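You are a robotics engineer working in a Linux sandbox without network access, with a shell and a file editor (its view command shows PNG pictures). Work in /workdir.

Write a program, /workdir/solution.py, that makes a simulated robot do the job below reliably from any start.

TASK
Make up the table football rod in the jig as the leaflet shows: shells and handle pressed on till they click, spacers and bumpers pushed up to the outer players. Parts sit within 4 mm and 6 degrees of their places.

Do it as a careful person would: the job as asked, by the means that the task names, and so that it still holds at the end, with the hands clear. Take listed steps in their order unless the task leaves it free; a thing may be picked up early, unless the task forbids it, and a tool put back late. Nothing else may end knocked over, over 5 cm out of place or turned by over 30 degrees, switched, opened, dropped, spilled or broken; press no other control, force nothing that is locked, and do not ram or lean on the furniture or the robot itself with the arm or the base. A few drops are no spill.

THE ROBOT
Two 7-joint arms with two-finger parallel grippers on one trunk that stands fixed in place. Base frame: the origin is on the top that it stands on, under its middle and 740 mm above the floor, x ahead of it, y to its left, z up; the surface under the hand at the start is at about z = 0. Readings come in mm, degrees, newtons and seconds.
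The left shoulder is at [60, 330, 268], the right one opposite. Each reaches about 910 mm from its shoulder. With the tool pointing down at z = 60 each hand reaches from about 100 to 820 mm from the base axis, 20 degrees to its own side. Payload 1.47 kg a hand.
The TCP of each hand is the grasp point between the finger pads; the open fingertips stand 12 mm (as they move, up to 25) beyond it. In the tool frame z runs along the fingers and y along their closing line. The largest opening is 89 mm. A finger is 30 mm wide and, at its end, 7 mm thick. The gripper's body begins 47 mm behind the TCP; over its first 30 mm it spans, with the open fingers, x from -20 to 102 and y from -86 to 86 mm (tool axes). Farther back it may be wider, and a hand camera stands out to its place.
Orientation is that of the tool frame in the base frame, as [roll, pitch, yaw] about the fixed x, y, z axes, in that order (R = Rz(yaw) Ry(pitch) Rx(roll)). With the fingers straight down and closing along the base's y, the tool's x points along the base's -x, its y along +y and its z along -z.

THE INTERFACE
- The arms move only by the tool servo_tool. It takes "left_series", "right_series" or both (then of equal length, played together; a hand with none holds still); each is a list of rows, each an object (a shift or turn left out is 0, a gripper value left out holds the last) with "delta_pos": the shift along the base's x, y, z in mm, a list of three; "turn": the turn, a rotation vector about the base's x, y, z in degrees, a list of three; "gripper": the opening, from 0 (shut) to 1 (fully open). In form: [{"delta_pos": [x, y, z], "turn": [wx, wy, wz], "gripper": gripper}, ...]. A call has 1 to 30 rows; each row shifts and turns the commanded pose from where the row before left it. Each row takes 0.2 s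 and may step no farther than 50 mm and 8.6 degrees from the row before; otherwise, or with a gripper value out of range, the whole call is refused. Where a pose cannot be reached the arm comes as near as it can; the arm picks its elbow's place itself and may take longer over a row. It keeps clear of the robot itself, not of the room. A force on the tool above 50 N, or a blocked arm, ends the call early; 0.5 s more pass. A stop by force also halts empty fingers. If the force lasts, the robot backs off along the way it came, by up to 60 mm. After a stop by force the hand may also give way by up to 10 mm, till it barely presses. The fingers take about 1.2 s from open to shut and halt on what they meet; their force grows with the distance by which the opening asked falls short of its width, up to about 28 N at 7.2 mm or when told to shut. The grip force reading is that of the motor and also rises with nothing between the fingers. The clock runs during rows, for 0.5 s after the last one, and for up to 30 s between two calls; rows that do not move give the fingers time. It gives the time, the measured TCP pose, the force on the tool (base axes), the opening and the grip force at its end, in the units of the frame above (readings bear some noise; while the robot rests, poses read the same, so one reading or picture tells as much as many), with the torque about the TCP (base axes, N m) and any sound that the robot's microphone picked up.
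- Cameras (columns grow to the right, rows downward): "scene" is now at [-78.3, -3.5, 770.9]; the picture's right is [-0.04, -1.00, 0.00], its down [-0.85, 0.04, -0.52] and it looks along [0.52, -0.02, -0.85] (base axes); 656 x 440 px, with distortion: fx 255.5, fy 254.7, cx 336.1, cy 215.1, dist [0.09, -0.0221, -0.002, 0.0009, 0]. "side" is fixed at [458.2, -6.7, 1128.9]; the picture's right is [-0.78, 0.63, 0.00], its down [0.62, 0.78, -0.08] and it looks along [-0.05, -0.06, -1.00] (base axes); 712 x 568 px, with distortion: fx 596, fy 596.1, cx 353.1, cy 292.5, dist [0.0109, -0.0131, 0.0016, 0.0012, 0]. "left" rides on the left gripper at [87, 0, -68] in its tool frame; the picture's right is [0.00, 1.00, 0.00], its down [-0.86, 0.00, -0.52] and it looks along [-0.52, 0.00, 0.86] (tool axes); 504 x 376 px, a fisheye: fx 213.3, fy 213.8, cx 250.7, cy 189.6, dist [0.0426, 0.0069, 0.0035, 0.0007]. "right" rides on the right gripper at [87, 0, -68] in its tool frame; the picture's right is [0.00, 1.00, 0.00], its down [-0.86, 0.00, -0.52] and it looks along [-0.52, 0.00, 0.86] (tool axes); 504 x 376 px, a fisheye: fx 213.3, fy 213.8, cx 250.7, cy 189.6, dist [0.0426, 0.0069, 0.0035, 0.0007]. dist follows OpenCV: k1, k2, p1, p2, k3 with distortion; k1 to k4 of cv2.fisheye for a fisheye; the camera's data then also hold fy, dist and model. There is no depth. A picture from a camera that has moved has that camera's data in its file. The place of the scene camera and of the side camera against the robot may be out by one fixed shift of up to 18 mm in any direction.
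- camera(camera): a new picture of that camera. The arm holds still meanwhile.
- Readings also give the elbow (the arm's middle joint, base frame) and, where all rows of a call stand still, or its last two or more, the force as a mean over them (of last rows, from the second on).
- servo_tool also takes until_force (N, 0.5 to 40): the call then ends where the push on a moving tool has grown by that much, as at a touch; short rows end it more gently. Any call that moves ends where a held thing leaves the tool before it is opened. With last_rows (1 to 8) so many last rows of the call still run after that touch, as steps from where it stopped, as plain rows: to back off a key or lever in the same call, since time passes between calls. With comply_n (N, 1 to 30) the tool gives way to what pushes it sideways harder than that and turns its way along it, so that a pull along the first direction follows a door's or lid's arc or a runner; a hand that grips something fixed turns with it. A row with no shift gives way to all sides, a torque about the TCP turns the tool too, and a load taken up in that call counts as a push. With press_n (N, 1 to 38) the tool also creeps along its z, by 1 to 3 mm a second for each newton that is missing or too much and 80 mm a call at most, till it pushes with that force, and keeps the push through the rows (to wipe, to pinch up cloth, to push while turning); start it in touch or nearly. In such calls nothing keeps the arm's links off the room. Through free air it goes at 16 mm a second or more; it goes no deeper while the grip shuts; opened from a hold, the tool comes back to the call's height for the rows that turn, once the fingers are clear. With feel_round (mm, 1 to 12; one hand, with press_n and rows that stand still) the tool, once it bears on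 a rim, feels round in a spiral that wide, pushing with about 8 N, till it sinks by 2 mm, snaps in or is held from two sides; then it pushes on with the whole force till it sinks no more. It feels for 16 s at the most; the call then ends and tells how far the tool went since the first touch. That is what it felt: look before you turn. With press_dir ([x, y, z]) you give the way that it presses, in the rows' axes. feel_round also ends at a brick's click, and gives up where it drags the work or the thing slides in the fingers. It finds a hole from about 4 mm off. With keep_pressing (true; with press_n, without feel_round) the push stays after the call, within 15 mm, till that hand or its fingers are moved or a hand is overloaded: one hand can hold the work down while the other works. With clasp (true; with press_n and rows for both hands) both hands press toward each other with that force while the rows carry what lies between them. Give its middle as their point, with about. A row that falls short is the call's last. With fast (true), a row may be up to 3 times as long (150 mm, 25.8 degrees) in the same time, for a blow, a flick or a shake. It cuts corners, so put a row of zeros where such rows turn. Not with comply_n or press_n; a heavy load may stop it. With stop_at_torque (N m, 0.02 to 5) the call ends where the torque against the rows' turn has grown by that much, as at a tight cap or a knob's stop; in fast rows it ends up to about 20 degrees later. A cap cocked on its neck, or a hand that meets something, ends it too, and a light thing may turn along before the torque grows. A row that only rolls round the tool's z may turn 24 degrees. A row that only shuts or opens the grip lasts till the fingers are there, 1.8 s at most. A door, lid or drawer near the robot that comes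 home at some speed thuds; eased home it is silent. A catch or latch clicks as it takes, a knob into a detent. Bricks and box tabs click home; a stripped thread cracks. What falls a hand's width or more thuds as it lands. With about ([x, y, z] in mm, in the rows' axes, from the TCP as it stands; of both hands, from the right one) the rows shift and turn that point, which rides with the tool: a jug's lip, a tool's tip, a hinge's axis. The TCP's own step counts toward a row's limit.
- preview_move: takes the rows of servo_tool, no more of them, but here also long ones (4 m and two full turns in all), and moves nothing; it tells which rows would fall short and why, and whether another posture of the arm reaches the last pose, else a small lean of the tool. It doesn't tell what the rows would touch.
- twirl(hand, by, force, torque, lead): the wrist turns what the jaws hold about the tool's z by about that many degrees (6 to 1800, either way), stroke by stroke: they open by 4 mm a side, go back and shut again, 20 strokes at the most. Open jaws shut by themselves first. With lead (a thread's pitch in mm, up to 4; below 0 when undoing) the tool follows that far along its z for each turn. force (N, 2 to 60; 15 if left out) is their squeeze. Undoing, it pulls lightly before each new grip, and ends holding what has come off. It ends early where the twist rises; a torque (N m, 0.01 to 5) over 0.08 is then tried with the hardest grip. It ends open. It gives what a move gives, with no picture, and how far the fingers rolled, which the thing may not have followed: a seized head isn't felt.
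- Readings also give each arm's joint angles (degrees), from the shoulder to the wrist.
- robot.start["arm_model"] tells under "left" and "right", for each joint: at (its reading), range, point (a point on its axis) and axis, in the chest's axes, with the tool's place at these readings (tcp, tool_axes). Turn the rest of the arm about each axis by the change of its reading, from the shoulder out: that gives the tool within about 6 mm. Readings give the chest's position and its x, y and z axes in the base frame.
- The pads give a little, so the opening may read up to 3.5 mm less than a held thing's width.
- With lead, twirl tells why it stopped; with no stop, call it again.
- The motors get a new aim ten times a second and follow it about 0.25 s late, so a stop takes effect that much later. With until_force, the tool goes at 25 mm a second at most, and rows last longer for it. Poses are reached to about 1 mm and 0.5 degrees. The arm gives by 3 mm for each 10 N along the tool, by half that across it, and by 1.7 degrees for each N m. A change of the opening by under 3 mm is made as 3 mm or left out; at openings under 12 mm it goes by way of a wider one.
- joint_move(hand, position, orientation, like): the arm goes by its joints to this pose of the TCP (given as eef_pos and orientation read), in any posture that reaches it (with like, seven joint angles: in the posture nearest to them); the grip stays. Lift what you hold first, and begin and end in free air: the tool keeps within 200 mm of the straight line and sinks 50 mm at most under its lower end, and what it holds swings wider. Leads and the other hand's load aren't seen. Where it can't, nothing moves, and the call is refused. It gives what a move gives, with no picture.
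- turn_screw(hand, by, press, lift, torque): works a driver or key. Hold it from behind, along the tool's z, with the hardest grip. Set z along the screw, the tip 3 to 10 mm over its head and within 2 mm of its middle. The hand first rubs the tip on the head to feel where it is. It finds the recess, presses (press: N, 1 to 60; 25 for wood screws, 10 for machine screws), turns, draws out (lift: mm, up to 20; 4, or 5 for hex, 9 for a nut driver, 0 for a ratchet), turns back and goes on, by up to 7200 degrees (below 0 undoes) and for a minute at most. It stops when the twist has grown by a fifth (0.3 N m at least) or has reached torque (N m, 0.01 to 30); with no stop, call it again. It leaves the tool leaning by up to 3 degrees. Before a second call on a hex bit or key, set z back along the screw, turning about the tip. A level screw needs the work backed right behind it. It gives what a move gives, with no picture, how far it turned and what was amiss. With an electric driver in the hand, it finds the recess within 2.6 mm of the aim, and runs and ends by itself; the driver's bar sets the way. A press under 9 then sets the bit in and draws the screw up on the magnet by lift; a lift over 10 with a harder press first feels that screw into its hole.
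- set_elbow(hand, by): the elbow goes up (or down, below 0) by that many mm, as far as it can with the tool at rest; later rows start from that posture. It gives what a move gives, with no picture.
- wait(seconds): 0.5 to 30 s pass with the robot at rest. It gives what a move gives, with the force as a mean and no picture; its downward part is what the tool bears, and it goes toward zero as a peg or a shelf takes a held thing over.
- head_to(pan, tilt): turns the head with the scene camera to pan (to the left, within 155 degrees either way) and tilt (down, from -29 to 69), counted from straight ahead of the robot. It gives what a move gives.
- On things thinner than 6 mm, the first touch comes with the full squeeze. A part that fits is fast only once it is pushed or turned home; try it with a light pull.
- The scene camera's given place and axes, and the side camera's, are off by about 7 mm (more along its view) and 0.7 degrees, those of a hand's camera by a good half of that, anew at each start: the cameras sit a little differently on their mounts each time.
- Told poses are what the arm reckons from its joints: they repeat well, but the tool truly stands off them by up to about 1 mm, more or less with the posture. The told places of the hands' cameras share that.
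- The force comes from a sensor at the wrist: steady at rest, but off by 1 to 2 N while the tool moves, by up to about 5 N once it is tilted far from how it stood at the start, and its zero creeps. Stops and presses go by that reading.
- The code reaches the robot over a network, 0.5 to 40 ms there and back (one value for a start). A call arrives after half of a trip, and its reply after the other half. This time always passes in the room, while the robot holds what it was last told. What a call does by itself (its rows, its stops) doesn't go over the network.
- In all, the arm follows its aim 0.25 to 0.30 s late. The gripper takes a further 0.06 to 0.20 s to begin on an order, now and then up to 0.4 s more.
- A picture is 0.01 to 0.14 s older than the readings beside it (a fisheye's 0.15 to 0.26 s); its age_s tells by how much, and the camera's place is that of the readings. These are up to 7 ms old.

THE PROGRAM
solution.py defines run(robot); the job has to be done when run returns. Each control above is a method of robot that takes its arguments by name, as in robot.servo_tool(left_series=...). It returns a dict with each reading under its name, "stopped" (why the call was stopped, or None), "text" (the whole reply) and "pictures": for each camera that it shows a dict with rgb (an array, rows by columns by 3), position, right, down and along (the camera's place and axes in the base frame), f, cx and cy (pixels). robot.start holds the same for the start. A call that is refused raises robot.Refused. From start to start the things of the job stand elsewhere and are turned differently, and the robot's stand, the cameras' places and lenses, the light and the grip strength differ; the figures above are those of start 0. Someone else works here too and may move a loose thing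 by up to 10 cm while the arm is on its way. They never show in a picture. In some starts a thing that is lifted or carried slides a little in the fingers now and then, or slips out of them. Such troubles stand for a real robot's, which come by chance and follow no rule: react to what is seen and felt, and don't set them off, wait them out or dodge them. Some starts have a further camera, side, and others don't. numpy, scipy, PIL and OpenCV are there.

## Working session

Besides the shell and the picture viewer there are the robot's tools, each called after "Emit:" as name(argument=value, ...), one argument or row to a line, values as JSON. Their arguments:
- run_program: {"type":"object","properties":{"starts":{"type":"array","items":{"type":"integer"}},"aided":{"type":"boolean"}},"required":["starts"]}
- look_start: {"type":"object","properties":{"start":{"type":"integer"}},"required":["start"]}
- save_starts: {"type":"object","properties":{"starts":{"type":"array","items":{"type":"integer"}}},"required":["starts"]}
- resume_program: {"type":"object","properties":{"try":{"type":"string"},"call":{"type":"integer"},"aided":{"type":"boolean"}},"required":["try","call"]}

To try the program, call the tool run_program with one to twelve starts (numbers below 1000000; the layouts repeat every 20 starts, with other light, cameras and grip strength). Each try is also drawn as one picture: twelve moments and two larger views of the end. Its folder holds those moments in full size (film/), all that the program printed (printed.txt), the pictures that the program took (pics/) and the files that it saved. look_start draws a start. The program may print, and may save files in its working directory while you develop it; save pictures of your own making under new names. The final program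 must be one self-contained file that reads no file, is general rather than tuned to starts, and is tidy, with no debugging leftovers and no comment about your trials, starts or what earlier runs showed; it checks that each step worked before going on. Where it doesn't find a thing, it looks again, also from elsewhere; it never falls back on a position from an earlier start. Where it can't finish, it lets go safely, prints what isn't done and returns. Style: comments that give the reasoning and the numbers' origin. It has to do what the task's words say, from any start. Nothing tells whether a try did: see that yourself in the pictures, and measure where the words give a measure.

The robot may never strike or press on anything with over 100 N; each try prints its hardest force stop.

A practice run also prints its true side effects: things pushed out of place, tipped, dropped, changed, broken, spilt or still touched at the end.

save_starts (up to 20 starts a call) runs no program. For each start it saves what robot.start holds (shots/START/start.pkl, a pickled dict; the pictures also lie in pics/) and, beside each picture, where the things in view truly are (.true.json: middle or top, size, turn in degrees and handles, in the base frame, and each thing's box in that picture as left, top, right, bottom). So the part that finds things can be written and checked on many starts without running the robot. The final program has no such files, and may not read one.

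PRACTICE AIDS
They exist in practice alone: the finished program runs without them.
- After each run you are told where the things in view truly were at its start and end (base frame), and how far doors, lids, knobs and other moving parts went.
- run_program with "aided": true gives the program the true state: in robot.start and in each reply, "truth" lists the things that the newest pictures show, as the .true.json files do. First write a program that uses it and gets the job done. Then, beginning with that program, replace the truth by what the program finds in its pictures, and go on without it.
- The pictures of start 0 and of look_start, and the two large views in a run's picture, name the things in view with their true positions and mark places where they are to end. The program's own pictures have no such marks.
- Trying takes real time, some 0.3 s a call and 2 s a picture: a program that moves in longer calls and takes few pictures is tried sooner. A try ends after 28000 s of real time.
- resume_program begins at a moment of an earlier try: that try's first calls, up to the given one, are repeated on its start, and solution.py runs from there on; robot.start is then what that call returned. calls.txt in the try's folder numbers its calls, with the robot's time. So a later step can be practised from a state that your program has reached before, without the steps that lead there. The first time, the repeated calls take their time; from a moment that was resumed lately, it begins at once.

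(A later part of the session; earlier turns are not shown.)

```bash
cd /workdir; cat src/c_vision.py
```

```text
# ------------------------------------------------------------------------------------- hand

FULLY_OPEN = 89
FINGER_HALF = 15
# The hand camera in the tool frame, as its pictures' data give it.
CAMERA = shift([86.6, 0, -67.9]) @ turn([-24.39, -24.39, 87.55])


def tip_length(opening):
    """How far the fingertips stand beyond the TCP (measured by touching the table)."""
    return np.interp(opening, [0, 16, 32, 45, 60, 89], [24.5, 25.2, 25, 23.5, 21, 12.5])


def fingers(opening):
    """The fingers in the tool frame: 7 mm thick over the last 10 mm, 14 mm above."""
    gap, tip = opening / 2, tip_length(opening)
    return [box(None, FINGER_HALF + wider, (s * gap, s * (gap + thick)), (tip - a, tip - b))
            for s in (-1, 1) for wider, thick, a, b in ((0, 7, 0, 10), (1, 14, 10, 45))]


def palm(opening):
    """The knuckles and the palm in the tool frame."""
    gap, tip = opening / 2, tip_length(opening)
    return [box(None, 22, 56, (-80, -46)), box(None, 36, 54, (-175, -80))] + [
        box(None, 12, (s * gap, s * (gap + out)), (tip - a, tip - b))
        for s in (-1, 1) for out, a, b in ((26, 45, 58), (52 - opening / 9, 58, 90))]


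HAND_FITTINGS = [box(None, (76, 110), 16, (-100, -62)), box(None, (36, 76), 8, (-125, -88)),
                 box(None, (-60, -30), 18, (-122, -78))]        # camera, its bracket, plug


# ----------------------------------------------------------------------------------- seeing

def ramp(value, zero, one):
    return np.clip((value - zero) / (one - zero), 0, 1)


def sample(image, uv):
    uv = uv.astype(np.float32)
    return cv2.remap(image, uv[..., 0], uv[..., 1], cv2.INTER_LINEAR)


class View:
    """A hand camera's picture: its geometry, and how much each pixel is of each colour."""

    def __init__(self, picture, tool, opening, mount):
        self.tool, self.opening = tool, opening
        self.focal = np.array([picture["f"], picture["fy"]])
        self.centre = np.array([picture["cx"], picture["cy"]])
        self.lens = np.r_[np.array(picture["dist"])[::-1], 1]
        self.read_colours(picture["rgb"].astype(np.float32) + 4)
        self.set_mount(mount)
        self.mask_hand()

    def read_colours(self, rgb):
        """The green top is the reference for both the colour cast and the local brightness."""
        r, g, b = cv2.GaussianBlur(rgb, (0, 0), 1).transpose(2, 0, 1)
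        top = (g * g > 1.3 * r * b) & (g > 0.98 * r) & (g > b) & (g > 25)
        seen = np.median(rgb[top], 0) if top.sum() > 500 else np.array([84, 102, 74])
        self.rgb = rgb * np.float32([0.82, 1, 0.72] / seen)
        self.tone = np.sqrt(cv2.GaussianBlur(self.rgb, (0, 0), 0.6))
        hue, sat, value = cv2.cvtColor(self.tone ** 2, cv2.COLOR_RGB2HSV).transpose(2, 0, 1)

        def spread(image):
            return cv2.blur(cv2.blur(image.astype(np.float32), (101, 101)), (101, 101)) + 0.02

        def about(middle, width):
            return ramp(abs(wrap(hue - middle)), width + 6, width)

        value = value * spread(top) / spread(top * value)
        warm = about(26, 22)
        self.colours = np.stack([
            about(99, 28) * ramp(sat, 0.1, 0.17),
            about(222, 22) * ramp(sat, 0.3, 0.45),
            about(0, 9) * ramp(sat, 0.42, 0.55),
            warm * ramp(sat, 0.2, 0.3) * ramp(value, 0.9, 1.3),
            warm * ramp(sat, 0.12, 0.2) * ramp(value, 1.5, 1.15),
            about(40, 8) * ramp(sat, 0.42, 0.6),
            ramp(sat, 0.24, 0.15) * ramp(value, 0.6, 1.1),
            ramp(sat, 0.5, 0.3) * ramp(value, 0.55, 0.3)], -1)

    @cached_property
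    def shaded(self):
        """The colours as they count on a part's sides, too, where tan looks brown."""
        shaded = self.colours.copy()
        shaded[..., COLOURS.index("tan")] += 0.4 * shaded[..., COLOURS.index("brown")]
        return shaded

    def set_mount(self, mount):
        """The mount's error is a shift and a turn in the camera's own axes."""
        self.camera = self.tool @ CAMERA @ shift(mount[:3]) @ turn(mount[3:])
        self.eye = place(self.camera)

    def mask_hand(self):
        """Mark the pixels that show neither the hand itself nor the rim round the fisheye."""
        rows, columns = self.rgb.shape[:2]
        uv = np.stack(np.meshgrid(np.arange(0.5, columns, 2), np.arange(0.5, rows, 2)), -1)
        hit, _ = cast(fingers(self.opening) + palm(self.opening),
                      carry(inv(self.tool), self.eye), self.rays(uv) @ self.tool[:3, :3])
        clear = (hit < 0) & (norm(uv - self.centre, axis=-1) < 0.49 * columns)
        self.clear = cv2.resize(clear.astype(np.float32), (columns, rows))
        self.clear[[0, -1]] = self.clear[:, [0, -1]] = 0
        self.well_clear = cv2.erode(self.clear, np.ones((9, 9)))

    def project(self, points):
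        q = (points - self.eye) @ self.camera[:3, :3]
        aside = np.hypot(q[..., 0], q[..., 1]) + 1e-9
        theta = np.arctan2(aside, q[..., 2])
        scale = theta * np.polyval(self.lens, theta ** 2) / aside
        return q[..., :2] * scale[..., None] * self.focal + self.centre

    def pixels(self, points):
        limit = np.array(self.clear.shape[::-1]) - 1
        return np.moveaxis(np.clip(np.rint(self.project(points)), 0, limit).astype(int), -1, 0)

    def rays(self, uv):
        m = (uv - self.centre) / self.focal
        theta = bent = norm(m, axis=-1, keepdims=True) + 1e-9
        for _ in range(8):
            theta = bent / np.polyval(self.lens, theta ** 2)
        return np.concatenate([m / bent * np.sin(theta), np.cos(theta)], -1) @ self.camera[:3, :3].T


def colours_at(views, points):
    """How much each point is of each colour. Steep views count most: less hides from them."""
    total = np.full(points.shape[:-1] + (len(COLOURS),), 0.3e-6, np.float32)
    weights = np.full(points.shape[:-1], 1e-6, np.float32)
    for view in views:
        u, v = view.pixels(points)
        weight = view.well_clear[v, u] * unit(view.eye - points)[..., 2].astype(np.float32) ** 12
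        total += weight[..., None] * view.colours[v, u]
        weights += weight
    return total / weights[..., None]


def likeness(model, views, poses):
    """For each pose, the share (0 to 1) of the model's patches that look as they should."""
    seen = colours_at(views, np.array([carry(pose, model.probes) for pose in poses]))
    seen = seen[:, np.arange(len(model.probes)), model.colour]
    return np.where(model.absent, 1 - seen, seen) @ model.weight


def coverage(model, views, poses):
    """For each pose, the model's area in the views that has its colour, and its whole area."""
    points, normals, paint = model.facets
    poses = np.array(poses)
    axes = poses[:, :3, :3].transpose(0, 2, 1)
    points, normals = points @ axes + poses[:, None, :3, 3], normals @ axes
    right = whole = 1e-6
    for view in views:
        u, v = view.pixels(points)
        area = np.maximum(0, (normals * unit(view.eye - points)).sum(-1)) * view.clear[v, u]
        right, whole = right + (area * view.shaded[v, u, paint]).sum(1), whole + area.sum(1)
    return right, whole


def gain(model, views, poses):
    """How well each pose explains the views; unlike likeness, for a thing that is any way up."""
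    right, whole = coverage(model, views, poses)
    return right - 0.4 * whole


def presence(thing, views):
    """The share of a thing's coloured surface that the views bear out; 1 if it is out of sight."""
    right, whole = coverage(thing.model, views, [thing.pose])
    return right[0] / whole[0]


def polish(score, pose, scatter, rounds=8):
    """The best pose nearby and its score, by narrowing a cloud of poses onto its best members."""
    noise = np.random.default_rng(0).normal(size=(rounds, 64, 6))
    mean, scatter = np.zeros(6), np.array(scatter, float)
    for draws in noise:
        trials = mean + scatter * draws
        best = trials[np.argsort(-score([nudged(pose, t) for t in trials]))[:12]]
        mean, scatter = best.mean(0), 0.4 * scatter + 0.6 * best.std(0)
    return nudged(pose, mean), score([nudged(pose, mean)])[0]


def shell_kind(pose, views):
    """A front shell has a white stripe where a back shell has its groove."""
    _, stripe = patch("white", (20, 22), 10, SHELL_THICK)
    white = colours_at(views, carry(pose, stripe))[:, COLOURS.index("white")]
    return FRONT if white.mean() > 0.3 else BACK


class Survey:
    """Pictures of the whole top, searched for a model by sliding its patches over a plan view."""

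    CELL = 2.5
    AREA = ((-40, 760), (-860, 860))        # what the arms can reach, and a rim

    def __init__(self, views):
        self.views, self.plans = views, {}
        axes = [np.arange(a, b, self.CELL) for a, b in self.AREA]
        self.ground = np.stack(np.meshgrid(*axes, [0], indexing="ij"), -1)[:, :, 0]

    def distance(self, solids, pose):
        """How far each cell is from solids, at the height of their origin."""
        points = carry(inv(pose), self.ground + (pose[2, 3] + 1) * Z)
        return distance(solids, points.reshape(-1, 3)).reshape(points.shape[:2])

    def find(self, model, z, yaws, most, where=True):
        """Up to so many poses, their origins at height z in given cells, and their likeness."""
        level = 14 if z + model.probes[:, 2].mean() < 20 else 30
        if level not in self.plans:
            self.plans[level] = np.moveaxis(colours_at(self.views, self.ground + level * Z), -1, 0)
        rim = int(norm(model.probes[:, :2], axis=1).max() / self.CELL) + 1
        plan = np.pad(self.plans[level], ((0, 0), (rim, rim), (rim, rim)), constant_values=0.3)
        rows, columns = self.ground.shape[:2]
        weights = np.float32(np.where(model.absent, -model.weight, model.weight))
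        best, best_yaw = np.full((rows, columns), -1.0), np.zeros((rows, columns))
        for yaw in yaws:
            cells = np.rint(carry(turn(yaw * Z), model.probes) / self.CELL).astype(int) + rim
            score = np.zeros((rows, columns), np.float32)
            for (i, j, _), colour, weight in zip(cells, model.colour, weights):
                score += weight * plan[colour, i:i + rows, j:j + columns]
            best_yaw[score > best] = yaw
            best = np.maximum(best, score)
        best, found = np.where(where, best, -1), []
        while len(found) < most + 2 and best.max() > 0:
            cell = np.unravel_index(best.argmax(), best.shape)
            pose = shift(self.ground[cell] + z * Z) @ turn(best_yaw[cell] * Z)
            found.append(polish(partial(likeness, model, self.views), pose,
                                [3, 3, 0, 0, 0, (yaws[1] - yaws[0]) / 2]))
            best[self.distance(model.solids, pose) < 12] = -1
        return sorted(found, key=lambda hit: -hit[1])[:most]


def find_edges(model, pose, view, reach):
    """Match the model's visible colour borders to the picture, within `reach` pixels.

    Returns the model's points, the pixels found, the borders' normals and a weight for each.
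    """
    eye = carry(inv(pose), view.eye)
    colour = np.r_[model.paint, -1]
    lines = [outline(solid, eye) for solid in model.solids]
    owner = np.repeat(np.arange(len(lines)), [len(points) for points, _ in lines])
    points, directions = (np.vstack(column) for column in zip(*lines))
    uv = view.project(carry(pose, points))
    normal = unit(view.project(carry(pose, points + 0.3 * directions)) - uv)[:, ::-1] * [1, -1]
    (behind, depth_behind), (ahead, depth_ahead) = (
        cast(model.solids, eye, view.rays(uv + s * normal) @ pose[:3, :3]) for s in (-0.4, 0.4))
    swap = ahead == owner
    normal[swap] *= -1
    keep = ((swap | (behind == owner)) & (colour[behind] != colour[ahead]) & (colour[owner] >= 0)
            & (abs(np.where(swap, depth_ahead, depth_behind) - norm(points - eye, axis=1)) < 6))
    for s in (-2.5, 2.5):
        keep &= sample(view.clear, (uv + s * normal)[None])[0] > 0.9
    points, uv, normal, own = points[keep], uv[keep], normal[keep], colour[owner[keep]]
    if not len(points):
        return points, uv, normal, np.zeros(0)

    # The border is the steepest step that has the solid's colour inside it and another outside.
    offsets = np.arange(-reach - 2, reach + 2.1, 0.25)
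    across = uv[:, None] + offsets[:, None] * normal[:, None]
    tone, share = sample(view.tone, across), np.zeros(across.shape[:2])
    for c in set(own):
        share[own == c] = sample(np.ascontiguousarray(view.colours[..., c]), across[own == c])
    step = norm(tone[:, 11:-5] - tone[:, 5:-11], axis=-1)
    fitting = share[:, :-16] * (1 - share[:, 16:])
    offsets = offsets[8:-8]
    at = (step * (0.1 + ramp(fitting, 0, 0.4)) * (1 - 0.4 * (offsets / reach) ** 2)).argmax(1)
    each = np.arange(len(points))
    weight = ramp(fitting[each, at], 0.05, 0.3) * ramp(step[each, at], 0.03, 0.1)
    return points, uv + offsets[at, None] * normal, normal, weight * (abs(offsets[at]) < reach)


def refine(misses, x, trust):
    """Gauss-Newton steps that shrink the misses. Each number in x is expected within 1 of 0."""
    for _ in range(5):
        miss, steps = misses(x), np.eye(len(x))
        slope = np.array([misses(x + 0.01 * e) - miss for e in steps]) / 0.01
        weighted = slope * trust(miss)
        x = x - np.linalg.solve(weighted @ slope.T + steps, weighted @ miss + x)
    return x


def fit(model, pose, views, doubt, reaches=(8, 5, 3, 3)):
    """Fit a model's edges. `doubt` is how far each shift and turn, in its own axes, may be off.

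    Returns the pose and the share of the edges that were then found where they belong.
    """
    def misses(x):
        at = nudged(pose, x * doubt)
        return np.concatenate([((view.project(carry(at, points)) - uv) * normal).sum(1)
                               for view, (points, uv, normal, _) in zip(views, edges)])

    x = np.zeros(6)
    for reach in reaches:
        edges = [find_edges(model, nudged(pose, x * doubt), view, reach) for view in views]
        weight = np.concatenate([e[3] for e in edges])
        if weight.sum() < 6:
            return pose, 0.0
        x = refine(misses, x, lambda miss: weight / (1 + (4 * miss / reach) ** 2))
    return nudged(pose, x * doubt), np.mean((weight > 0.3) & (abs(misses(x)) < 1.6))


def heart(model, about, views, known):
    """The point near `about`, outside the known things, where all views show the model's colour."""
    steps = np.arange(-84, 85, 3)
    grid = np.stack(np.meshgrid(about[0] + steps, about[1] + steps, np.arange(2, 70, 3.0)), -1)
    points, shares = grid.reshape(-1, 3), []
    for view in views:
        u, v = view.pixels(points)
        shares.append(np.where(view.well_clear[v, u], view.colours[v, u, model.colour[0]], 0.6))
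    share = np.prod(shares, 0) * (np.max(shares, 0) > 0.6)
    for other, pose in known:
        live = np.flatnonzero(share)
        share[live] *= distance(other.solids, carry(inv(pose), points[live])) > 4
    return points[gaussian_filter(share.reshape(grid.shape[:3]), 2.5, mode="constant").argmax()]


def marked(mark, pose, views):
    """Above zero if the views that face a mark's place show the mark, below zero if they don't."""
    ring = [carry(turn(a * mark.facing), 9.5 * Y) for a in range(0, 360, 30)]
    points, evidence = carry(pose, mark.at + np.vstack([0 * Y, ring])), 0
    for view in views:
        u, v = view.pixels(points)
        light = np.log(sample(view.rgb, view.project(points)[None])[0] + 0.01) @ mark.weights
        facing = unit(view.eye - points[0]) @ pose[:3, :3] @ mark.facing * view.clear[v, u].min()
        evidence += max(0, facing - 0.1) * (ramp(light[0] - np.median(light), 0, 2) - 0.5)
    return evidence


def locate(part, view):
    """Where exactly a part lies; None unless it still is about where it was seen."""
    model, pose = part
    # It has kept its height, and a groove or a rest keeps a round part's heading.
    doubt = np.array([[5, 5, 0.3], [0.3, 0.3, 0.4 if model in RINGS or model is ROD else 4]])
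    doubt = (doubt @ pose[:3, :3] ** 2).ravel()
    scatter = 0.8 * doubt * (doubt > 1)
    starts = [polish(partial(gain, model, [view]), pose, scatter)[0]]
    if pose[2, 2] > 0.95:
        pose, score = polish(partial(likeness, model, [view]), pose, scatter)
        if score < 0.6 or (model in SHELLS and shell_kind(pose, [view]) is not model):
            return None
    pose, share = max((fit(model, start, [view], doubt) for start in starts + [pose]),
                      key=lambda hit: hit[1])
    turned_over = model in MARKS and marked(MARKS[model], pose, [view]) < -0.25
    return pose if share > 0.3 and not turned_over else None


def make_out(model, guess, views, known):
    """The part, any way up, that lies near a guess among known things; None if none fits.

    A shell comes out as the other kind if it shows that kind's mark.
    """
    def reading(kind, pose, doubt):
        pose, share = fit(kind, pose, views, doubt, (10, 6, 4, 3, 3))
        evidence = 3 * marked(MARKS[kind], pose, views) if kind in MARKS else 0
        return share + evidence + 0.3 * (kind is model), share, Thing(kind, pose)

    def consider(pose, doubt, odds=1):
        twins = [pose, pose @ MARKS[model].turned_over] if model in MARKS else [pose]
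        _, share, part = best(reading(kind, twin, doubt) for kind in akin(model) for twin in twins)
        body = carry(part.pose, model.facets[0])
        sunk = np.mean(np.min([distance(m.solids, carry(inv(p), body)) for m, p in known]
                              + [body[:, 2]], 0) < -1.5)
        if share > 0.45 and presence(part, views) > 0.5 and sunk < 0.1:
            found.append((odds * share * score([part.pose])[0], part))

    found, starts, score = [], [guess], partial(gain, model, views)
    if model is not ROD:
        ways_up = [turn(roll * X) @ shift([-15, 0, -7]) for roll in range(0, 360, 90)]
        at = heart(model, place(guess), views, known)
        for way_up in ways_up if model in SHELLS else [np.eye(4), turn(90 * Y)]:
            poses = [flat(*at, yaw) @ way_up for yaw in range(0, 360, 10)]
            starts.append(poses[score(poses).argmax()])
    scatter = np.array([1, 1, 1, 3 * (model in SHELLS), *[15 / model.half[0] ** 0.5] * 2])
    for pose in starts:
        for size in (6, 2.5):
            pose, _ = polish(score, pose, size * scatter)
        consider(pose, 2 * scatter)
    if found and model in RINGS:    # a ring's outline tells little of its tilt: favour lying still
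        x, y, _ = place(best(found)[1].pose)
        consider(shift([x, y, LENGTH[model] / 2]) @ turn(90 * Y), [0, 2, 2, 0, 0, 0], 1.5)
        for yaw in range(0, 180, 20):
            consider(flat(x, y, model.half[2], yaw), [2, 2, 0, 0, 0, 10], 1.5)
    return best(found)[1] if found else None


def find_screw(view, at, reach):
    """The pixel of the screw head, a grey 8 mm disc on the orange board, near a point; or None."""
    cell, half = 0.25, 6.5
    steps = np.arange(-reach - half, reach + half + cell / 2, cell)
    grid = np.stack(np.meshgrid(steps, steps, [0], indexing="ij"), -1)[:, :, 0]
    uv = view.project(at + grid)
    rgb, clear = sample(view.rgb, uv), sample(view.clear, uv)
    n, middle = int(half / cell), len(steps) // 2
    disc = norm(grid[middle - n:middle + n + 1, middle - n:middle + n + 1], axis=-1) < 4
    grey = np.clip((rgb[..., 2] + 0.04) / (rgb[..., 0] + 0.04), 0, 0.9)
    match = cv2.matchTemplate(grey, cv2.GaussianBlur(np.float32(disc), (0, 0), 2),
                              cv2.TM_CCOEFF_NORMED)
    match[cv2.erode(clear, np.ones((2 * n + 1, 2 * n + 1)))[n:-n, n:-n] < 0.9] = 0
    i, j = np.unravel_index(match.argmax(), match.shape)
    return uv[i + n, j + n] if match[i, j] > 0.78 else None


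def calibrate(views, jig):
    """The camera's mount and the jig's pose that make all views agree on the jig's screws."""
    doubt = np.array([4, 4, 5, 0.5, 0.5, 0.5, 20, 20, 0, 5])    # the mount's; the jig's x, y, z, yaw

    def screws(x):
        for view in views:
            view.set_mount((x * doubt)[:6])
        return carry(jig @ flat(*(x * doubt)[6:]), SCREWS)

    def misses(x):
        at = screws(x)
        return np.concatenate([(view.project(at[i]) - uv) / noise for view, i, uv, noise in seen])

    x = np.zeros(10)
    for reach in (18, 4):
        # A screw's pixel is good to about 0.25, the hand's place to about 0.3 mm.
        seen = [(view, i, find_screw(view, screw, reach),
                 np.hypot(0.25, 0.3 * view.focal[0] / norm(view.eye - screw)))
                for i, screw in enumerate(screws(x)) for view in views]
        seen = [s for s in seen if s[2] is not None]
        if len(seen) < 12:
            raise Trouble("too few of the jig's screws are to be seen")
        for scale in (30, 8, 2):
            x = refine(misses, x, lambda miss: 1 / (1 + (miss / scale) ** 2))
    if np.median(abs(misses(x))) > 1.5:
        raise Trouble("the views of the jig's screws do not agree")
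    return (x * doubt)[:6], jig @ flat(*(x * doubt)[6:])
```

```bash
cd /workdir; cat src/d_arm.py
```

```text
# ------------------------------------------------------------------------------------- arms

UPPER_ARM, FOREARM = 297.7, 351.2       # these five from the joints' points in arm_model
FOREARM_CRANK = 12.75                   # the forearm's axis against the line elbow to wrist
WRIST_BACK, WRIST_ASIDE = 246.8, 76     # the wrist joint, from the TCP
TRAVEL_HEIGHT = 110                     # a carried part then hangs above all but the leaflet
SWING_HEIGHT = TRAVEL_HEIGHT + 50


def lean_and_twist(pose):
    """Split a tool pose into a twist about the vertical and, after it, a lean."""
    lean = unit(np.cross(-Z, pose[:3, 2])) * angle(-Z, pose[:3, 2])
    return lean, bearing((turn(-lean) @ pose)[:3, 0])


Posture = namedtuple("Posture", "elbow wrist heading stretch bend roll")


class Arm:
    """One arm: its readings, the pose last commanded (aim), and ways to move it."""

    def __init__(self, robot, name, on_snap):
        self.robot, self.name, self.on_snap = robot, name, on_snap
        self.side = 1 if name == "left" else -1
        self.shoulder = np.array([60, 330 * self.side, 268.0])
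        self.mount = np.zeros(6)
        self.jig = None             # where the jig is by this arm's own reckoning
        self.load = None            # what the jaws hold, with its pose in the tool frame
        self.source = None          # where the load can be put back
        self.asked = FULLY_OPEN     # the opening last asked for
        self.stance = None          # the pose that the hand is making for or working at
        self.shunned = []           # stances at which something went wrong
        self.note(robot.wait(seconds=0.5))
        self.aim = self.pose

    def note(self, reply):
        self.reply = reply
        self.pose = shift(reply[self.name + "_eef_pos"])
        self.pose[:3, :3] = Rotation.from_euler(
            "xyz", reply[self.name + "_orientation"], degrees=True).as_matrix()
        self.force = np.array(reply[self.name + "_force"])
        self.opening = reply[self.name + "_opening"]
        self.joints = reply[self.name + "_joint angles"]
        if any(line.startswith("heard") and ("snap" in line or "click" in line)
               for line in reply["text"].splitlines()):
            self.on_snap()

    def call(self, control, **arguments):
        try:
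            return getattr(self.robot, control)(**arguments)
        except self.robot.Refused as refusal:
            raise Trouble(f"{control} was refused: {refusal}") from refusal

    def posture(self, pose):
        """The elbow-up posture for a tool pose; the wrist's place is found by iteration."""
        along = pose[:3, 2]
        flange = place(pose) - WRIST_BACK * along
        forearm = unit((flange - self.shoulder) * [1, 1, 0])
        for _ in range(6):
            ahead = unit(forearm - (forearm @ along) * along)
            wrist = flange - WRIST_ASIDE * ahead
            span = wrist - self.shoulder
            stretch, out = norm(span), unit(span * [1, 1, 0])
            cosine = (stretch ** 2 + FOREARM ** 2 - UPPER_ARM ** 2) / (2 * stretch * FOREARM)
            slope = np.arcsin(span[2] / stretch) - np.arccos(np.clip(cosine, -1, 1))
            axis = slope - np.radians(FOREARM_CRANK)
            forearm = unit(forearm + 2 * (out * np.cos(axis) + Z * np.sin(axis)))
        elbow = wrist - FOREARM * (out * np.cos(slope) + Z * np.sin(slope))
        roll = bearing([pose[:3, 0] @ ahead, pose[:3, 1] @ ahead])
        return Posture(elbow, wrist, bearing(out), stretch, angle(forearm, along), roll)

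    def strain(self, pose):
        """0 for an easy pose, more toward the ends of the joints, inf where it is out of reach."""
        p = self.posture(pose)
        # The robot stops a hand that comes within 150 to 180 mm of the other shoulder.
        hand = np.vstack([carry(pose, np.outer([60, 150, WRIST_BACK], -Z)), p.wrist])
        apart = norm(hand - self.shoulder * [1, -1, 1], axis=1).min()
        if not (105 < p.stretch < 632 and 10 < p.bend < 150 and abs(p.roll) < 168 and apart > 150
                and -90 < self.side * p.heading < 125):     # else the arm is round its own column
            return np.inf
        folded = 100 * (p.stretch < 135)    # the elbow is at its end; only swinging it aside helps
        return folded + max(0, 190 - apart) + max(0, 20 - p.bend) + (
            max(0, 160 - p.stretch) + max(0, p.stretch - 590) + max(0, abs(p.roll) - 150)) / 2

    def play(self, rows, **options):
        """Run rows. Returns whether the touch asked for by until_force ended them."""
        for first in range(0, len(rows), 30):
            batch = rows[first:first + 30]
            self.note(self.call("servo_tool", **{self.name + "_series": batch}, **options))
            for row in batch:
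                at = place(self.aim) + row.get("delta_pos", 0)
                self.aim = turn(row.get("turn", [0, 0, 0])) @ self.aim
                self.aim[:3, 3] = at
            stopped, short = self.reply["stopped"], "as far as the arm can" in self.reply["text"]
            # After a stop or a row that fell short, the robot goes on from where the tool is.
            if stopped or short or (norm(self.force) < 5 and not near(self.aim, self.pose, 1.5, 0.8)):
                self.aim = self.pose
            if stopped and "as was asked" not in stopped:
                raise Trouble(stopped)
            if stopped or short:
                return bool(stopped)
        return False

    def rows_through(self, poses, step, degrees=8.5):
        rows, last = [], self.aim
        for pose in poses:
            way, swing = place(pose) - place(last), turn_between(last, pose)
            n = int(max(1, np.ceil(norm(way) / step), np.ceil(norm(swing) / degrees)))
            rows += [{"delta_pos": (way / n).tolist(), "turn": (swing / n).tolist()}] * n
            last = pose
        return rows

    def arrive(self, goal):
        if not near(self.pose, goal, 4, 2):
            raise FellShort(f"the {self.name} hand fell short of its aim")

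    def move(self, *poses, step=30):
        """Go through free air, straight from pose to pose."""
        self.play(self.rows_through(poses, step) + [{}])
        self.arrive(poses[-1])

    def feel(self, way, force, step=2):
        """Go along a vector till the push has grown by that force; returns whether it did.

        It has to be a single call, as each call counts the growth anew.
        """
        goal = shift(way) @ self.aim
        touched = self.play(self.rows_through([goal], max(step, norm(way) / 29)), until_force=force)
        if not touched:
            self.arrive(goal)
        return touched

    def press(self, direction, snapped):
        """From a touch, press harder step by step till it has snapped. Fits take up to 35 N."""
        for force in (12, 18, 24, 31, 38, 38):
            if not snapped():
                self.play([{}] * 10, press_n=force, press_dir=direction.tolist(), keep_pressing=True)
        self.play([{"delta_pos": (-5 * direction).tolist()}] * 4 + [{}] * 2)
        self.aim = self.pose

    def route(self, goal, height, bow):
        """Poses to a goal: up to that TCP height, across with a bow to one side, and down.

        The tool twists the way round that keeps the last joint within its range.
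        """
        def coordinates(pose, roll):
            out = place(pose) - self.shoulder
            lean, twist = lean_and_twist(pose)
            twist = bearing(out) + roll + wrap(twist - bearing(out) - roll)
            return np.r_[place(pose)[:2], max(pose[2, 3], height), twist, lean]

        start = coordinates(self.aim, self.side * self.joints[6])
        end = coordinates(goal, self.posture(goal).roll)
        change = end - start
        n = int(max(1, norm(change[:3]) / 35, norm(change[3:]) / 8)) + 1
        poses = []
        for share in np.linspace(0, 1, n + 1):
            c = start + share * change
            pose = (shift(c[:3] + np.sin(np.pi * share) * bow) @ turn(c[4:])
                    @ tool_pose([0, 0, 0], c[3]))
            # Nearer than this to a shoulder, the elbow folds up or the other arm is in the way.
            flange = place(pose) - WRIST_BACK * pose[:3, 2]
            out = min(((flange - self.shoulder * [1, s, 1]) * [1, 1, 0] for s in (1, -1)), key=norm)
            detour = min(max(0, 225 - norm(out)), 30 * n * min(share, 1 - share))
            poses.append(shift(detour * unit(out)) @ pose)
        return poses + [goal]

    def reaches(self, poses):
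        """Whether the robot says that it can follow these poses from where the tool is."""
        rows = self.rows_through(poses, np.inf, np.inf)
        return "short" not in self.call("preview_move", **{self.name + "_series": rows})["text"]

    def swing(self, goal):
        """Go to a pose by the joints, into the elbow-up posture. The tool may dip by 50 mm."""
        p, like = self.posture(goal), np.array(self.joints)
        like[[0, 2, 4, 5]] = -self.side * p.heading, 0, 0, p.bend
        angles = Rotation.from_matrix(goal[:3, :3]).as_euler("xyz", degrees=True)
        self.note(self.call("joint_move", hand=self.name, position=place(goal).tolist(),
                            orientation=angles.tolist(), like=like.tolist()))
        self.aim = self.pose

    def raise_elbow(self):
        """Return to the elbow-up posture that the planning assumes; the elbow drifts on the way."""
        def drifted(by):
            p = self.posture(self.pose)
            return norm(self.reply[self.name + "_elbow"] - p.elbow) > by and p.stretch > 135

        if drifted(50):
            self.note(self.call("set_elbow", hand=self.name, by=200))
            self.aim = here = self.pose
            if drifted(80):         # set_elbow takes 70 mm aside for near enough to the top
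                self.move(shift(max(0, SWING_HEIGHT - here[2, 3]) * Z) @ here)
                self.swing(self.pose)
                self.move(here)

    def grip(self, opening):
        self.asked = min(opening, FULLY_OPEN)
        if abs(self.asked - self.opening) > 1:
            self.play([{"gripper": self.asked / FULLY_OPEN}, {}, {}])

    def grips_something(self):
        return self.opening > self.asked + 5

    def look(self):
        picture = self.call("camera", camera=self.name)["pictures"][self.name]
        return View(picture, self.pose, self.opening, self.mount)
```

```bash
cd /workdir; cat src/e_plan.py
```

```text
# --------------------------------------------------------------------------------- planning

JAW_ROOM = 14           # the jaws open this much wider than a part
DETOUR = 75             # the cost of putting a shell down to regrip it


class Hold(NamedTuple):
    """A way for the fingers to stand at a part, to grip it or to push it."""

    tool: np.ndarray        # the tool's pose in the part's frame
    width: float            # the jaws' opening
    room: float = JAW_ROOM  # how much wider they come down
    short: float = 0        # how far before its seat a sleeve has to be let go
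    cost: float = 0
    final: bool = True      # whether the part can go into its place like this


Plan = namedtuple("Plan", "cost arm part hold source target")


def hand_at(x, low, opening, lean=0, twist=0):
    """The tool with the middle of its fingertips at x and their lowest corner at height low.

    It leans toward +x; with no twist its camera is on that side and its jaws close along y.
    """
    tip = [x, 0, low + FINGER_HALF * abs(np.sin(np.radians(lean)))]
    return shift(tip) @ turn(lean * Y) @ tool_pose(tip_length(opening) * Z, twist)


SECTIONS = {"torso": (28, 31.6), "shorts": (-6, 25.6), "foot": (-30, 23.2)}    # pads' edge, width


def shell_holds(final, names=SECTIONS, rolls=(0,), leans=(0, -12, 12, -24, 24, -34, 34)):
    """The pads cover a shell's side from 3 mm up, and stop short of its next wider section."""
    holds, middle = [], shift(SHELL_THICK / 2 * Z)
    for name, roll, lean, twist in product(names, rolls, leans, (0, 180)):
        (edge, width), a = SECTIONS[name], np.radians(lean)
        width = SHELL_THICK if roll % 180 else width
        x = edge - FINGER_HALF * np.cos(a) - max(0, (SHELL_THICK - 3) * np.tan(a))
        tool = middle @ turn(roll * X) @ inv(middle) @ hand_at(x, 3, width, lean, twist)
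        holds.append(Hold(tool, width, cost=10 * (name == "foot"), final=name == final))
    return holds


def pinches(x, low, width, lean=0):
    """With the very fingertips: only to fetch a round part out that has rolled against something."""
    return [Hold(hand_at(x, low, width, lean, twist), width, 6, cost=70, final=False)
            for twist in (0, 180)]


def ring_holds(model, diameter):
    """By its sides; the same with the fingers' corners, if it stands on end; by its upper rim.

    Only the last fits where the rod's end is next to one of the robot's columns.
    """
    half, low = LENGTH[model] / 2, 4 - diameter / 2
    return [hold for twist in (0, 180) for hold in (
        Hold(hand_at(0, low, diameter, 0, twist), diameter, short=25 - half, cost=twist / 18),
        Hold(hand_at(half - 12, -21, diameter, -45, twist), diameter, short=8),
        Hold(hand_at(0, ROD_CLEAR, 2 * half, 0, twist - 90), 2 * half, short=33 - half, cost=60))
    ] + pinches(0, -4, diameter) + pinches(half - 9, -18, diameter, -60)


def ring_pushes(model):
    """From behind, with the fingers astride the rod or else shut above it."""
    half = LENGTH[model] / 2
    return [hold for twist in (0, 180) for hold in (
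        Hold(hand_at(-half - FINGER_HALF, -7, 18, 0, twist), 18, 0, cost=twist / 18),
        Hold(hand_at(-half - 7, ROD_CLEAR, 0, 0, twist - 90), 0, 0, cost=60))]


ROD_CLEAR = 8.5         # fingertips this far from the rod's axis pass over it

# A front shell goes in by its shorts, as the rod is in the fingers' way at the torso. The rod is
# held as near its middle as its collar allows, and less deeply if it lies on the bare top.
HOLDS = {BACK: shell_holds("torso"), FRONT: shell_holds("shorts"),
         ROD: [Hold(hand_at(-46, low, 14, 0, twist), 14, cost=cost)
               for low, cost in ((-13, 0), (-5, 40)) for twist in (0, 180)]
         + pinches(0, -4, 14) + pinches(-85, -4, 14),
         SPACER: ring_holds(SPACER, 25), BUMPER: ring_holds(BUMPER, 30),
         HANDLE: [Hold(hand_at(x, low, 33, 0, twist), 33, short=short, cost=cost + twist / 18 - x)
                  for x, short in ((0, 6), (-42, 22))
                  for low, cost in ((-12, 0), (-7, 30)) for twist in (0, 180)]
         + pinches(0, -3, 33)}
# A shell that lies on its face or edge is passed from one of these holds to one of those.
OVERTURNED = shell_holds(None, ("torso", "foot"), (180, -90, 90))
UPRIGHT = shell_holds(None, ("torso", "foot"), leans=(0,))

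# A front shell is pressed midway between its pins, with the fingertips' lowest edge.
PUSHES = {FRONT: [Hold(flat(16, 0, 0, yaw) @ hand_at(-np.sign(lean) * 14, 14.4, 0, lean), 0, 0)
                  for yaw in range(0, 360, 45) for lean in (0, -12, 12, -24, 24)],
          ROD: HOLDS[ROD], SPACER: ring_pushes(SPACER), BUMPER: ring_pushes(BUMPER),
          HANDLE: [Hold(hand_at(-LENGTH[HANDLE] / 2 - FINGER_HALF, -12, 0, 0, twist), 0, 0)
                   for twist in (0, 180)]}


def standing(pose):
    return abs(pose[2, 0]) > 0.5


def alike(model, pose, flips=(0,)):
    """The poses of a part that come to the same thing: round parts may be spun about their axis."""
    spins = [0] if model in SHELLS else range(0, 360, 15) if standing(pose) else range(-60, 61, 10)
    return [pose @ turn(flip * Z) @ turn(spin * X) for flip in flips for spin in spins]


def levelled(pose):
    """A round part's pose, spun so that its z is uppermost."""
    return flat(*place(pose), bearing(pose[:3, 0])) @ turn((angle(pose[:3, 0], Z) - 90) * Y)


def upward(tool):
    """The steepest way for the jaws to leave a part: they can only slide along their pads."""
    return unit(Z - tool[2, 1] * tool[:3, 1])


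@lru_cache
def hand_skin(opening):
    return np.vstack([skin(fingers(opening), 6), skin(palm(opening) + HAND_FITTINGS, 11)])


def gap(points, things, radius=0):
    """The least distance of balls from things; only counted up to 30 mm."""
    least = 30
    for model, pose in things:
        local = carry(inv(pose), points)
        local = local[(abs(local - model.middle) < model.half + radius + least).all(1)]
        if len(local):
            least = min(least, distance(model.solids, local).min() - radius)
    return least


def arm_gap(arm, tool, opening, things):
    """How clear the hand is, and the wrist and forearm: a chain of balls of 55 mm radius."""
    p = arm.posture(tool)
    links = np.vstack([carry(tool, [-200 * Z, -260 * Z]), np.linspace(p.wrist, p.elbow, 6)])
    return min(gap(carry(tool, hand_skin(round(opening))), things),
               gap(links, [t for t in things if t.model in (LEAFLET, WALLS)], 55))


def stance_cost(arm, pose, hold, things):
    """How awkward it is to come down to a hold on a part at that pose; inf if it can't be done."""
    tool, opening = pose @ hold.tool, round(hold.width + hold.room)
    lean = angle(tool[:3, 2], -Z)
    strain = max(arm.strain(tool), arm.strain(shift(60 * Z) @ tool)) if lean < 62 else np.inf
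    if strain == np.inf:
        return np.inf
    tips = carry(tool, np.vstack([hand_skin(opening), hand_skin(round(hold.width))]))
    if min(tips[:, 2].min(), gap(tips, things)) < 0.5:
        return np.inf
    # What lies under the fingertips may be near, since its height is known; all else may not.
    room = min(arm_gap(arm, shift(up * upward(tool)) @ tool, opening, things) for up in (16, 40))
    if room < 1.5:
        return np.inf
    failures = sum(near(tool, pose, 20, 10) for pose in arm.shunned)
    return hold.cost + lean + strain + max(0, 12 - room) ** 2 / 2 + 25 * failures


def way_out(arm, part, hold, things):
    """The level shift that brings a part out from under the rod; None if there is none."""
    body = carry(part.pose, part.model.skin)
    things = [t for t in things if t.model is ROD]
    for length, heading in product(range(0, 200, 20), range(0, 360, 30)):
        way = carry(turn(heading * Z), length * X)
        if min(gap(body + way + up * Z, things) for up in (12, 24, 36)) > 5 and all(
                arm_gap(arm, shift(share * way) @ part.pose @ hold.tool, hold.width, things) > 2
                for share in np.linspace(0, 1, length // 7 + 1)
        ) and arm.strain(shift(way) @ part.pose @ hold.tool) < 60:
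            return way
    return None


# What is searched for: the height of its origin as it is laid out, and the yaws tried.
PARTS = [(BACK, 0, (0, 360, 10)), (ROD, ROD_ON_REST, (30, 151, 2)), (HANDLE, 27, (0, 180, 10)),
         (BUMPER, 25, (0, 180, 15)), (SPACER, 22, (0, 180, 15))]
COUNT = {BACK: 3, FRONT: 3, ROD: 1, HANDLE: 1, BUMPER: 2, SPACER: 2}
LIKE_ENOUGH = 0.68      # things that lie as they were laid out score 0.8 and more


class Bench:
    """What stands on the top, and the ways among it."""

    def __init__(self):
        self.jig = None
        self.fixtures = {}      # by model
        self.placed = {}        # by step: the parts that are at their seats, or on the rod
        self.loose = []

    def things(self, but=None):
        things = [Thing(STAND, np.eye(4)), *self.fixtures.values(), *self.parts()]
        if self.jig is not None:
            things += [Thing(JIG, self.jig), Thing(WALLS, self.jig)]
        return [thing for thing in things if thing is not but]

    def parts(self):
        return self.loose + list(self.placed.values())

    def missing(self, model):
        return COUNT[model] - sum(part.model is model for part in self.parts())

    def forget(self, part):
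        self.loose = [thing for thing in self.loose if thing is not part]

    def find_fixtures(self, views):
        """Find what is only to be kept clear of. Returns the survey, and where parts may lie."""
        survey, heading = Survey(views), bearing(self.jig[:3, 0])
        top = (survey.distance(TOP, self.jig) < -10) & (survey.distance(STAND.solids, np.eye(4)) > 0)
        taken = np.zeros_like(top)
        for model in (LEAFLET, BATTEN, REST):
            for pose, score in survey.find(model, 0, heading + np.arange(-30, 31, 2), 1, top & ~taken):
                if score > LIKE_ENOUGH:
                    self.fixtures[model] = Thing(model, pose)
            if model in self.fixtures:
                taken |= survey.distance(model.solids, self.fixtures[model].pose) < 0
            if model is LEAFLET:
                top &= ~taken
        return survey, top

    def sightings(self, views):
        """Forget loose parts that are gone, and yield what looks like those that are missing.

        Each comes with its likeness; the big ones first, as they hide look-alikes of the small.
        """
        (survey, top), heading = self.find_fixtures(views), bearing(self.jig[:3, 0])
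        for part in self.loose:
            if presence(part, views) < 0.4:
                self.forget(part)
        for model, z, yaws in PARTS:
            wanted = sum(map(self.missing, akin(model)))
            cells = top.copy()
            for other, pose in self.parts() if wanted else []:
                if model.colour[0] in other.colour[~other.absent]:
                    cells &= survey.distance(other.solids, pose) > 8
            for pose, score in survey.find(
                    model, z, heading + np.arange(*yaws), wanted + 2, cells) if wanted else []:
                yield Thing(shell_kind(pose, views) if model in SHELLS else model,
                            self.lying(model, pose) if model in SLEEVES else pose), score

    def in_groove(self, pose):
        return BATTEN in self.fixtures and (
            abs(carry(inv(self.fixtures[BATTEN].pose), place(pose)))[:2] < [7, BATTEN.half[1]]).all()

    def lying(self, model, pose):
        """A round part lies along the batten's groove if it is in it, else on the top."""
        x, y, yaw, floor = *pose[:2, 3], bearing(pose[:3, 0]), 0
        if self.in_groove(pose):
            yaw += wrap(2 * (bearing(self.fixtures[BATTEN].pose[:3, 1]) - yaw)) / 2
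            floor = GROOVE_FLOOR
        return flat(x, y, floor + HOLDS[model][0].width / 2, yaw)

    def settled(self, part):
        """A part that is seen to lie about flat lies just so: this takes out the views' error."""
        model, pose = part
        if model in SHELLS:
            rest = flat(*pose[:2, 3], 0, bearing(pose[:3, 0]))
        else:
            pose = levelled(pose)
            rest = self.lying(model, pose)
        return Thing(model, rest if near(rest, pose, 3.5, 20 if model in RINGS else 6) else pose)

    def on_jig(self, part):
        return gap(carry(part.pose, part.model.skin) * [1, 1, 0], [Thing(JIG, self.jig)]) < 1

    def viewpoints(self, arms, at, count):
        """The first arm that gets well round a point, and poses that see it from several sides."""
        things = self.things()
        around = [tool_pose([*at[:2], TRAVEL_HEIGHT + up], twist) @ shift(-back * X) @ turn(pitch * Y)
                  for twist in range(0, 360, 45)
                  for back, up, pitch in ((0, 0, 0), (80, 30, 0), (-30, 0, -20), (130, 0, 25))]
        arm, poses = max(((arm, [pose for pose in around if arm.strain(pose) < 8
                                 and not any(near(pose, bad, 20, 10) for bad in arm.shunned)
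                                 and arm_gap(arm, pose, FULLY_OPEN, things) > 20]) for arm in arms),
                         key=lambda choice: min(14, len(choice[1])))
        sights = unit(np.reshape([carry(pose, place(CAMERA)) - at for pose in poses], (-1, 3)))
        costs = np.array([norm(place(pose) - at) + angle(pose[:3, 2], -Z)
                          + norm(turn_between(arm.pose, pose)) / 8 for pose in poses])
        chosen = []
        for _ in range(min(count, len(poses))):
            chosen.append(poses[costs.argmin()])
            costs += 500 * np.maximum(0, 1 - norm(sights - sights[costs.argmin()], axis=1)) ** 2
        first = np.sign(arm.posture(arm.pose).roll)
        return arm, sorted(chosen, key=lambda pose: -first * arm.posture(pose).roll)

    def route(self, arm, goal):
        """The straightest route that keeps the arm and its load 20 mm from everything."""
        things, load, routes = self.things(), arm.load, []
        for bow in (0, -60, 60, -120, -180):
            poses = arm.route(goal, TRAVEL_HEIGHT, bow * X)
            rooms = [arm_gap(arm, pose, arm.opening, things) for pose in poses[:-1]]
            if load:
                rooms += [gap(carry(pose @ load.pose, load.model.skin), things) for pose in poses[:-1]]
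            awkward = sum(min(100, arm.strain(pose)) for pose in poses)
            routes.append((10 * sum(max(0, 20 - r) ** 2 for r in rooms) + awkward + abs(bow), poses))
            if routes[-1][0] < 60:
                break
        return min(routes, key=lambda route: route[0])[1]

    def pickups(self, arms, part, holds):
        """All ways to take a part, as plans that have no target yet."""
        things = self.things(but=part)
        flips = (0, 180) if part.model in RINGS else (0,)
        for arm, hold, pose in product(arms, holds, alike(part.model, part.pose, flips)):
            cost = stance_cost(arm, pose, hold, things) + norm(place(pose) - arm.shoulder) / 40
            if cost < np.inf and way_out(arm, Thing(part.model, pose), hold, things) is not None:
                yield Plan(cost, arm, part, hold, pose, None)

    def plans(self, arms, part, targets, run_in, final):
        """All ways to take a part and bring it to one of the targets, the easiest first."""
        things, ends, plans = self.things(but=part), {}, []
        for plan in self.pickups(arms, part, [h for h in HOLDS[part.model] if h.final or not final]):
            arm, hold = plan.arm, plan.hold
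            if (arm, id(hold)) not in ends:
                stages = np.linspace(run_in, hold.short * unit(run_in), 2 + int(norm(run_in) / 25))
                ends[arm, id(hold)] = [
                    (max(stance_cost(arm, shift(-back) @ pose, hold, things) for back in stages), pose)
                    for target in targets for pose in alike(part.model, target)]
            for cost, target in ends[arm, id(hold)]:
                if cost < np.inf:
                    # Short ways, small turns and a wrist near its middle are preferred.
                    effort = (norm(place(target) - place(plan.source))
                              + norm(turn_between(plan.source, target))
                              + abs(arm.posture(target @ hold.tool).roll)) / 40
                    plans.append(plan._replace(cost=plan.cost + cost + effort, target=target))
        return sorted(plans, key=lambda plan: plan.cost)

    def pushes(self, arms, part, run_in):
        """All ways to push a placed part, the easiest first. The nearer arm is the stiffer one."""
        things = [thing for thing in self.things(but=part) if thing.model is not ROD]
        plans = [Plan(max(stance_cost(arm, shift(-back) @ pose, hold, things) for back in (0 * X, run_in))
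                      + norm(place(pose) - arm.shoulder) / 5
                      + abs(arm.posture(pose @ hold.tool).roll) / 40, arm, part, hold, None, pose)
                 for arm, hold, pose in product(arms, PUSHES[part.model], alike(*part))]
        return sorted((plan for plan in plans if plan.cost < np.inf), key=lambda plan: plan.cost)

    def meeting(self, plan, taker):
        """A pose in the air at which the other hand can take a shell over, and its hold; or None."""
        ways = []
        for x, y, yaw, roll, hold in product(
                (300, 340, 380), (0, -70, 70), (0, 180), range(0, 360, 45), UPRIGHT):
            pose = flat(x, y, 310, yaw) @ turn(roll * X)
            hands = [(plan.arm, pose @ plan.hold.tool), (taker, pose @ hold.tool)]
            # Each hand comes from its own side, not from below, and has its own end of the shell.
            if abs(hold.tool[0, 3] - plan.hold.tool[0, 3]) > 30 and all(
                    arm.side * tool[1, 2] < -0.6 and tool[2, 2] < 0.1 and arm.strain(tool) < 20
                    and arm_gap(arm, tool, 50, self.things()) > 25 for arm, tool in hands):
                effort = sum(40 * arm.strain(tool) + abs(arm.posture(tool).roll) for arm, tool in hands)
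                ways.append((x - abs(y) - effort, pose, hold))
        return best(ways)[1:] if ways else None

    def allot(self, arms, steps):
        """Share like parts out among their seats. Returns for each step its part and the plans."""
        parts = [thing for thing in self.loose if thing.model is steps[0].model]
        table = [[self.plans(arms, part, [self.jig @ step.seat], self.jig[:3, :3] @ step.run_in, True)
                  for part in parts] for step in steps[:len(parts)]]
        costs = [[min([3 * DETOUR if steps[0].model in SLEEVES else DETOUR] + [p.cost for p in plans])
                  for plans in row] for row in table]
        pairs = zip(*linear_sum_assignment(costs)) if parts else []
        return [(steps[i], parts[j], table[i][j]) for i, j in pairs]

    def berths(self, part, seat):
        """Free places for a round part like the one it was laid out in, nearest to its seat first."""
        holder, poses = REST, [flat(0, 30, ROD_ON_REST, 90)]
        if part.model in SLEEVES:
            # Fingers that hold a ring aslant meet the batten first, and let it fall the last bit.
            z = GROOVE_FLOOR + HOLDS[part.model][0].width / 2 + 12 * standing(part.pose)
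            holder = BATTEN
            poses = [flat(0, y, z, yaw) for y in range(-140, 141, 20) for yaw in (90, -90)]
        poses = [self.fixtures[holder].pose @ pose for pose in poses if holder in self.fixtures]
        others = [other for other in self.parts() if other is not part]
        for pose in sorted(poses, key=lambda pose: norm(place(pose) - place(seat))):
            if gap(carry(pose, part.model.skin), others) > (8 if part.model is ROD else 25):
                yield pose

    def spots(self, arms, part, seat):
        """Free places on the top, the nearest first, from which a shell can go to its seat."""
        things = self.things(but=part)
        ends = [(stance_cost(arm, seat, hold, things), arm, hold)
                for arm, hold in product(arms, HOLDS[part.model]) if hold.final]
        ends = [end for end in ends if end[0] < min(cost for cost, _, _ in ends) + 10]
        things.append(Thing(ROD, self.jig @ ROD_SEAT))
        points = lattice([(190, 560), span(620), (0, 0)], 35)
        points = points[distance(TOP, carry(inv(self.jig), points)) < -100]
        detour = norm(points - place(part.pose), axis=1) + norm(points - place(seat), axis=1) / 2
        for point, yaw in product(points[detour.argsort()], (0, -45, 45, -90, 90)):
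            spot = flat(*point, yaw)
            if gap(carry(spot, part.model.skin), things) > 25 and any(
                    stance_cost(arm, spot, hold, things) < cost + 3 for cost, arm, hold in ends):
                yield spot
```

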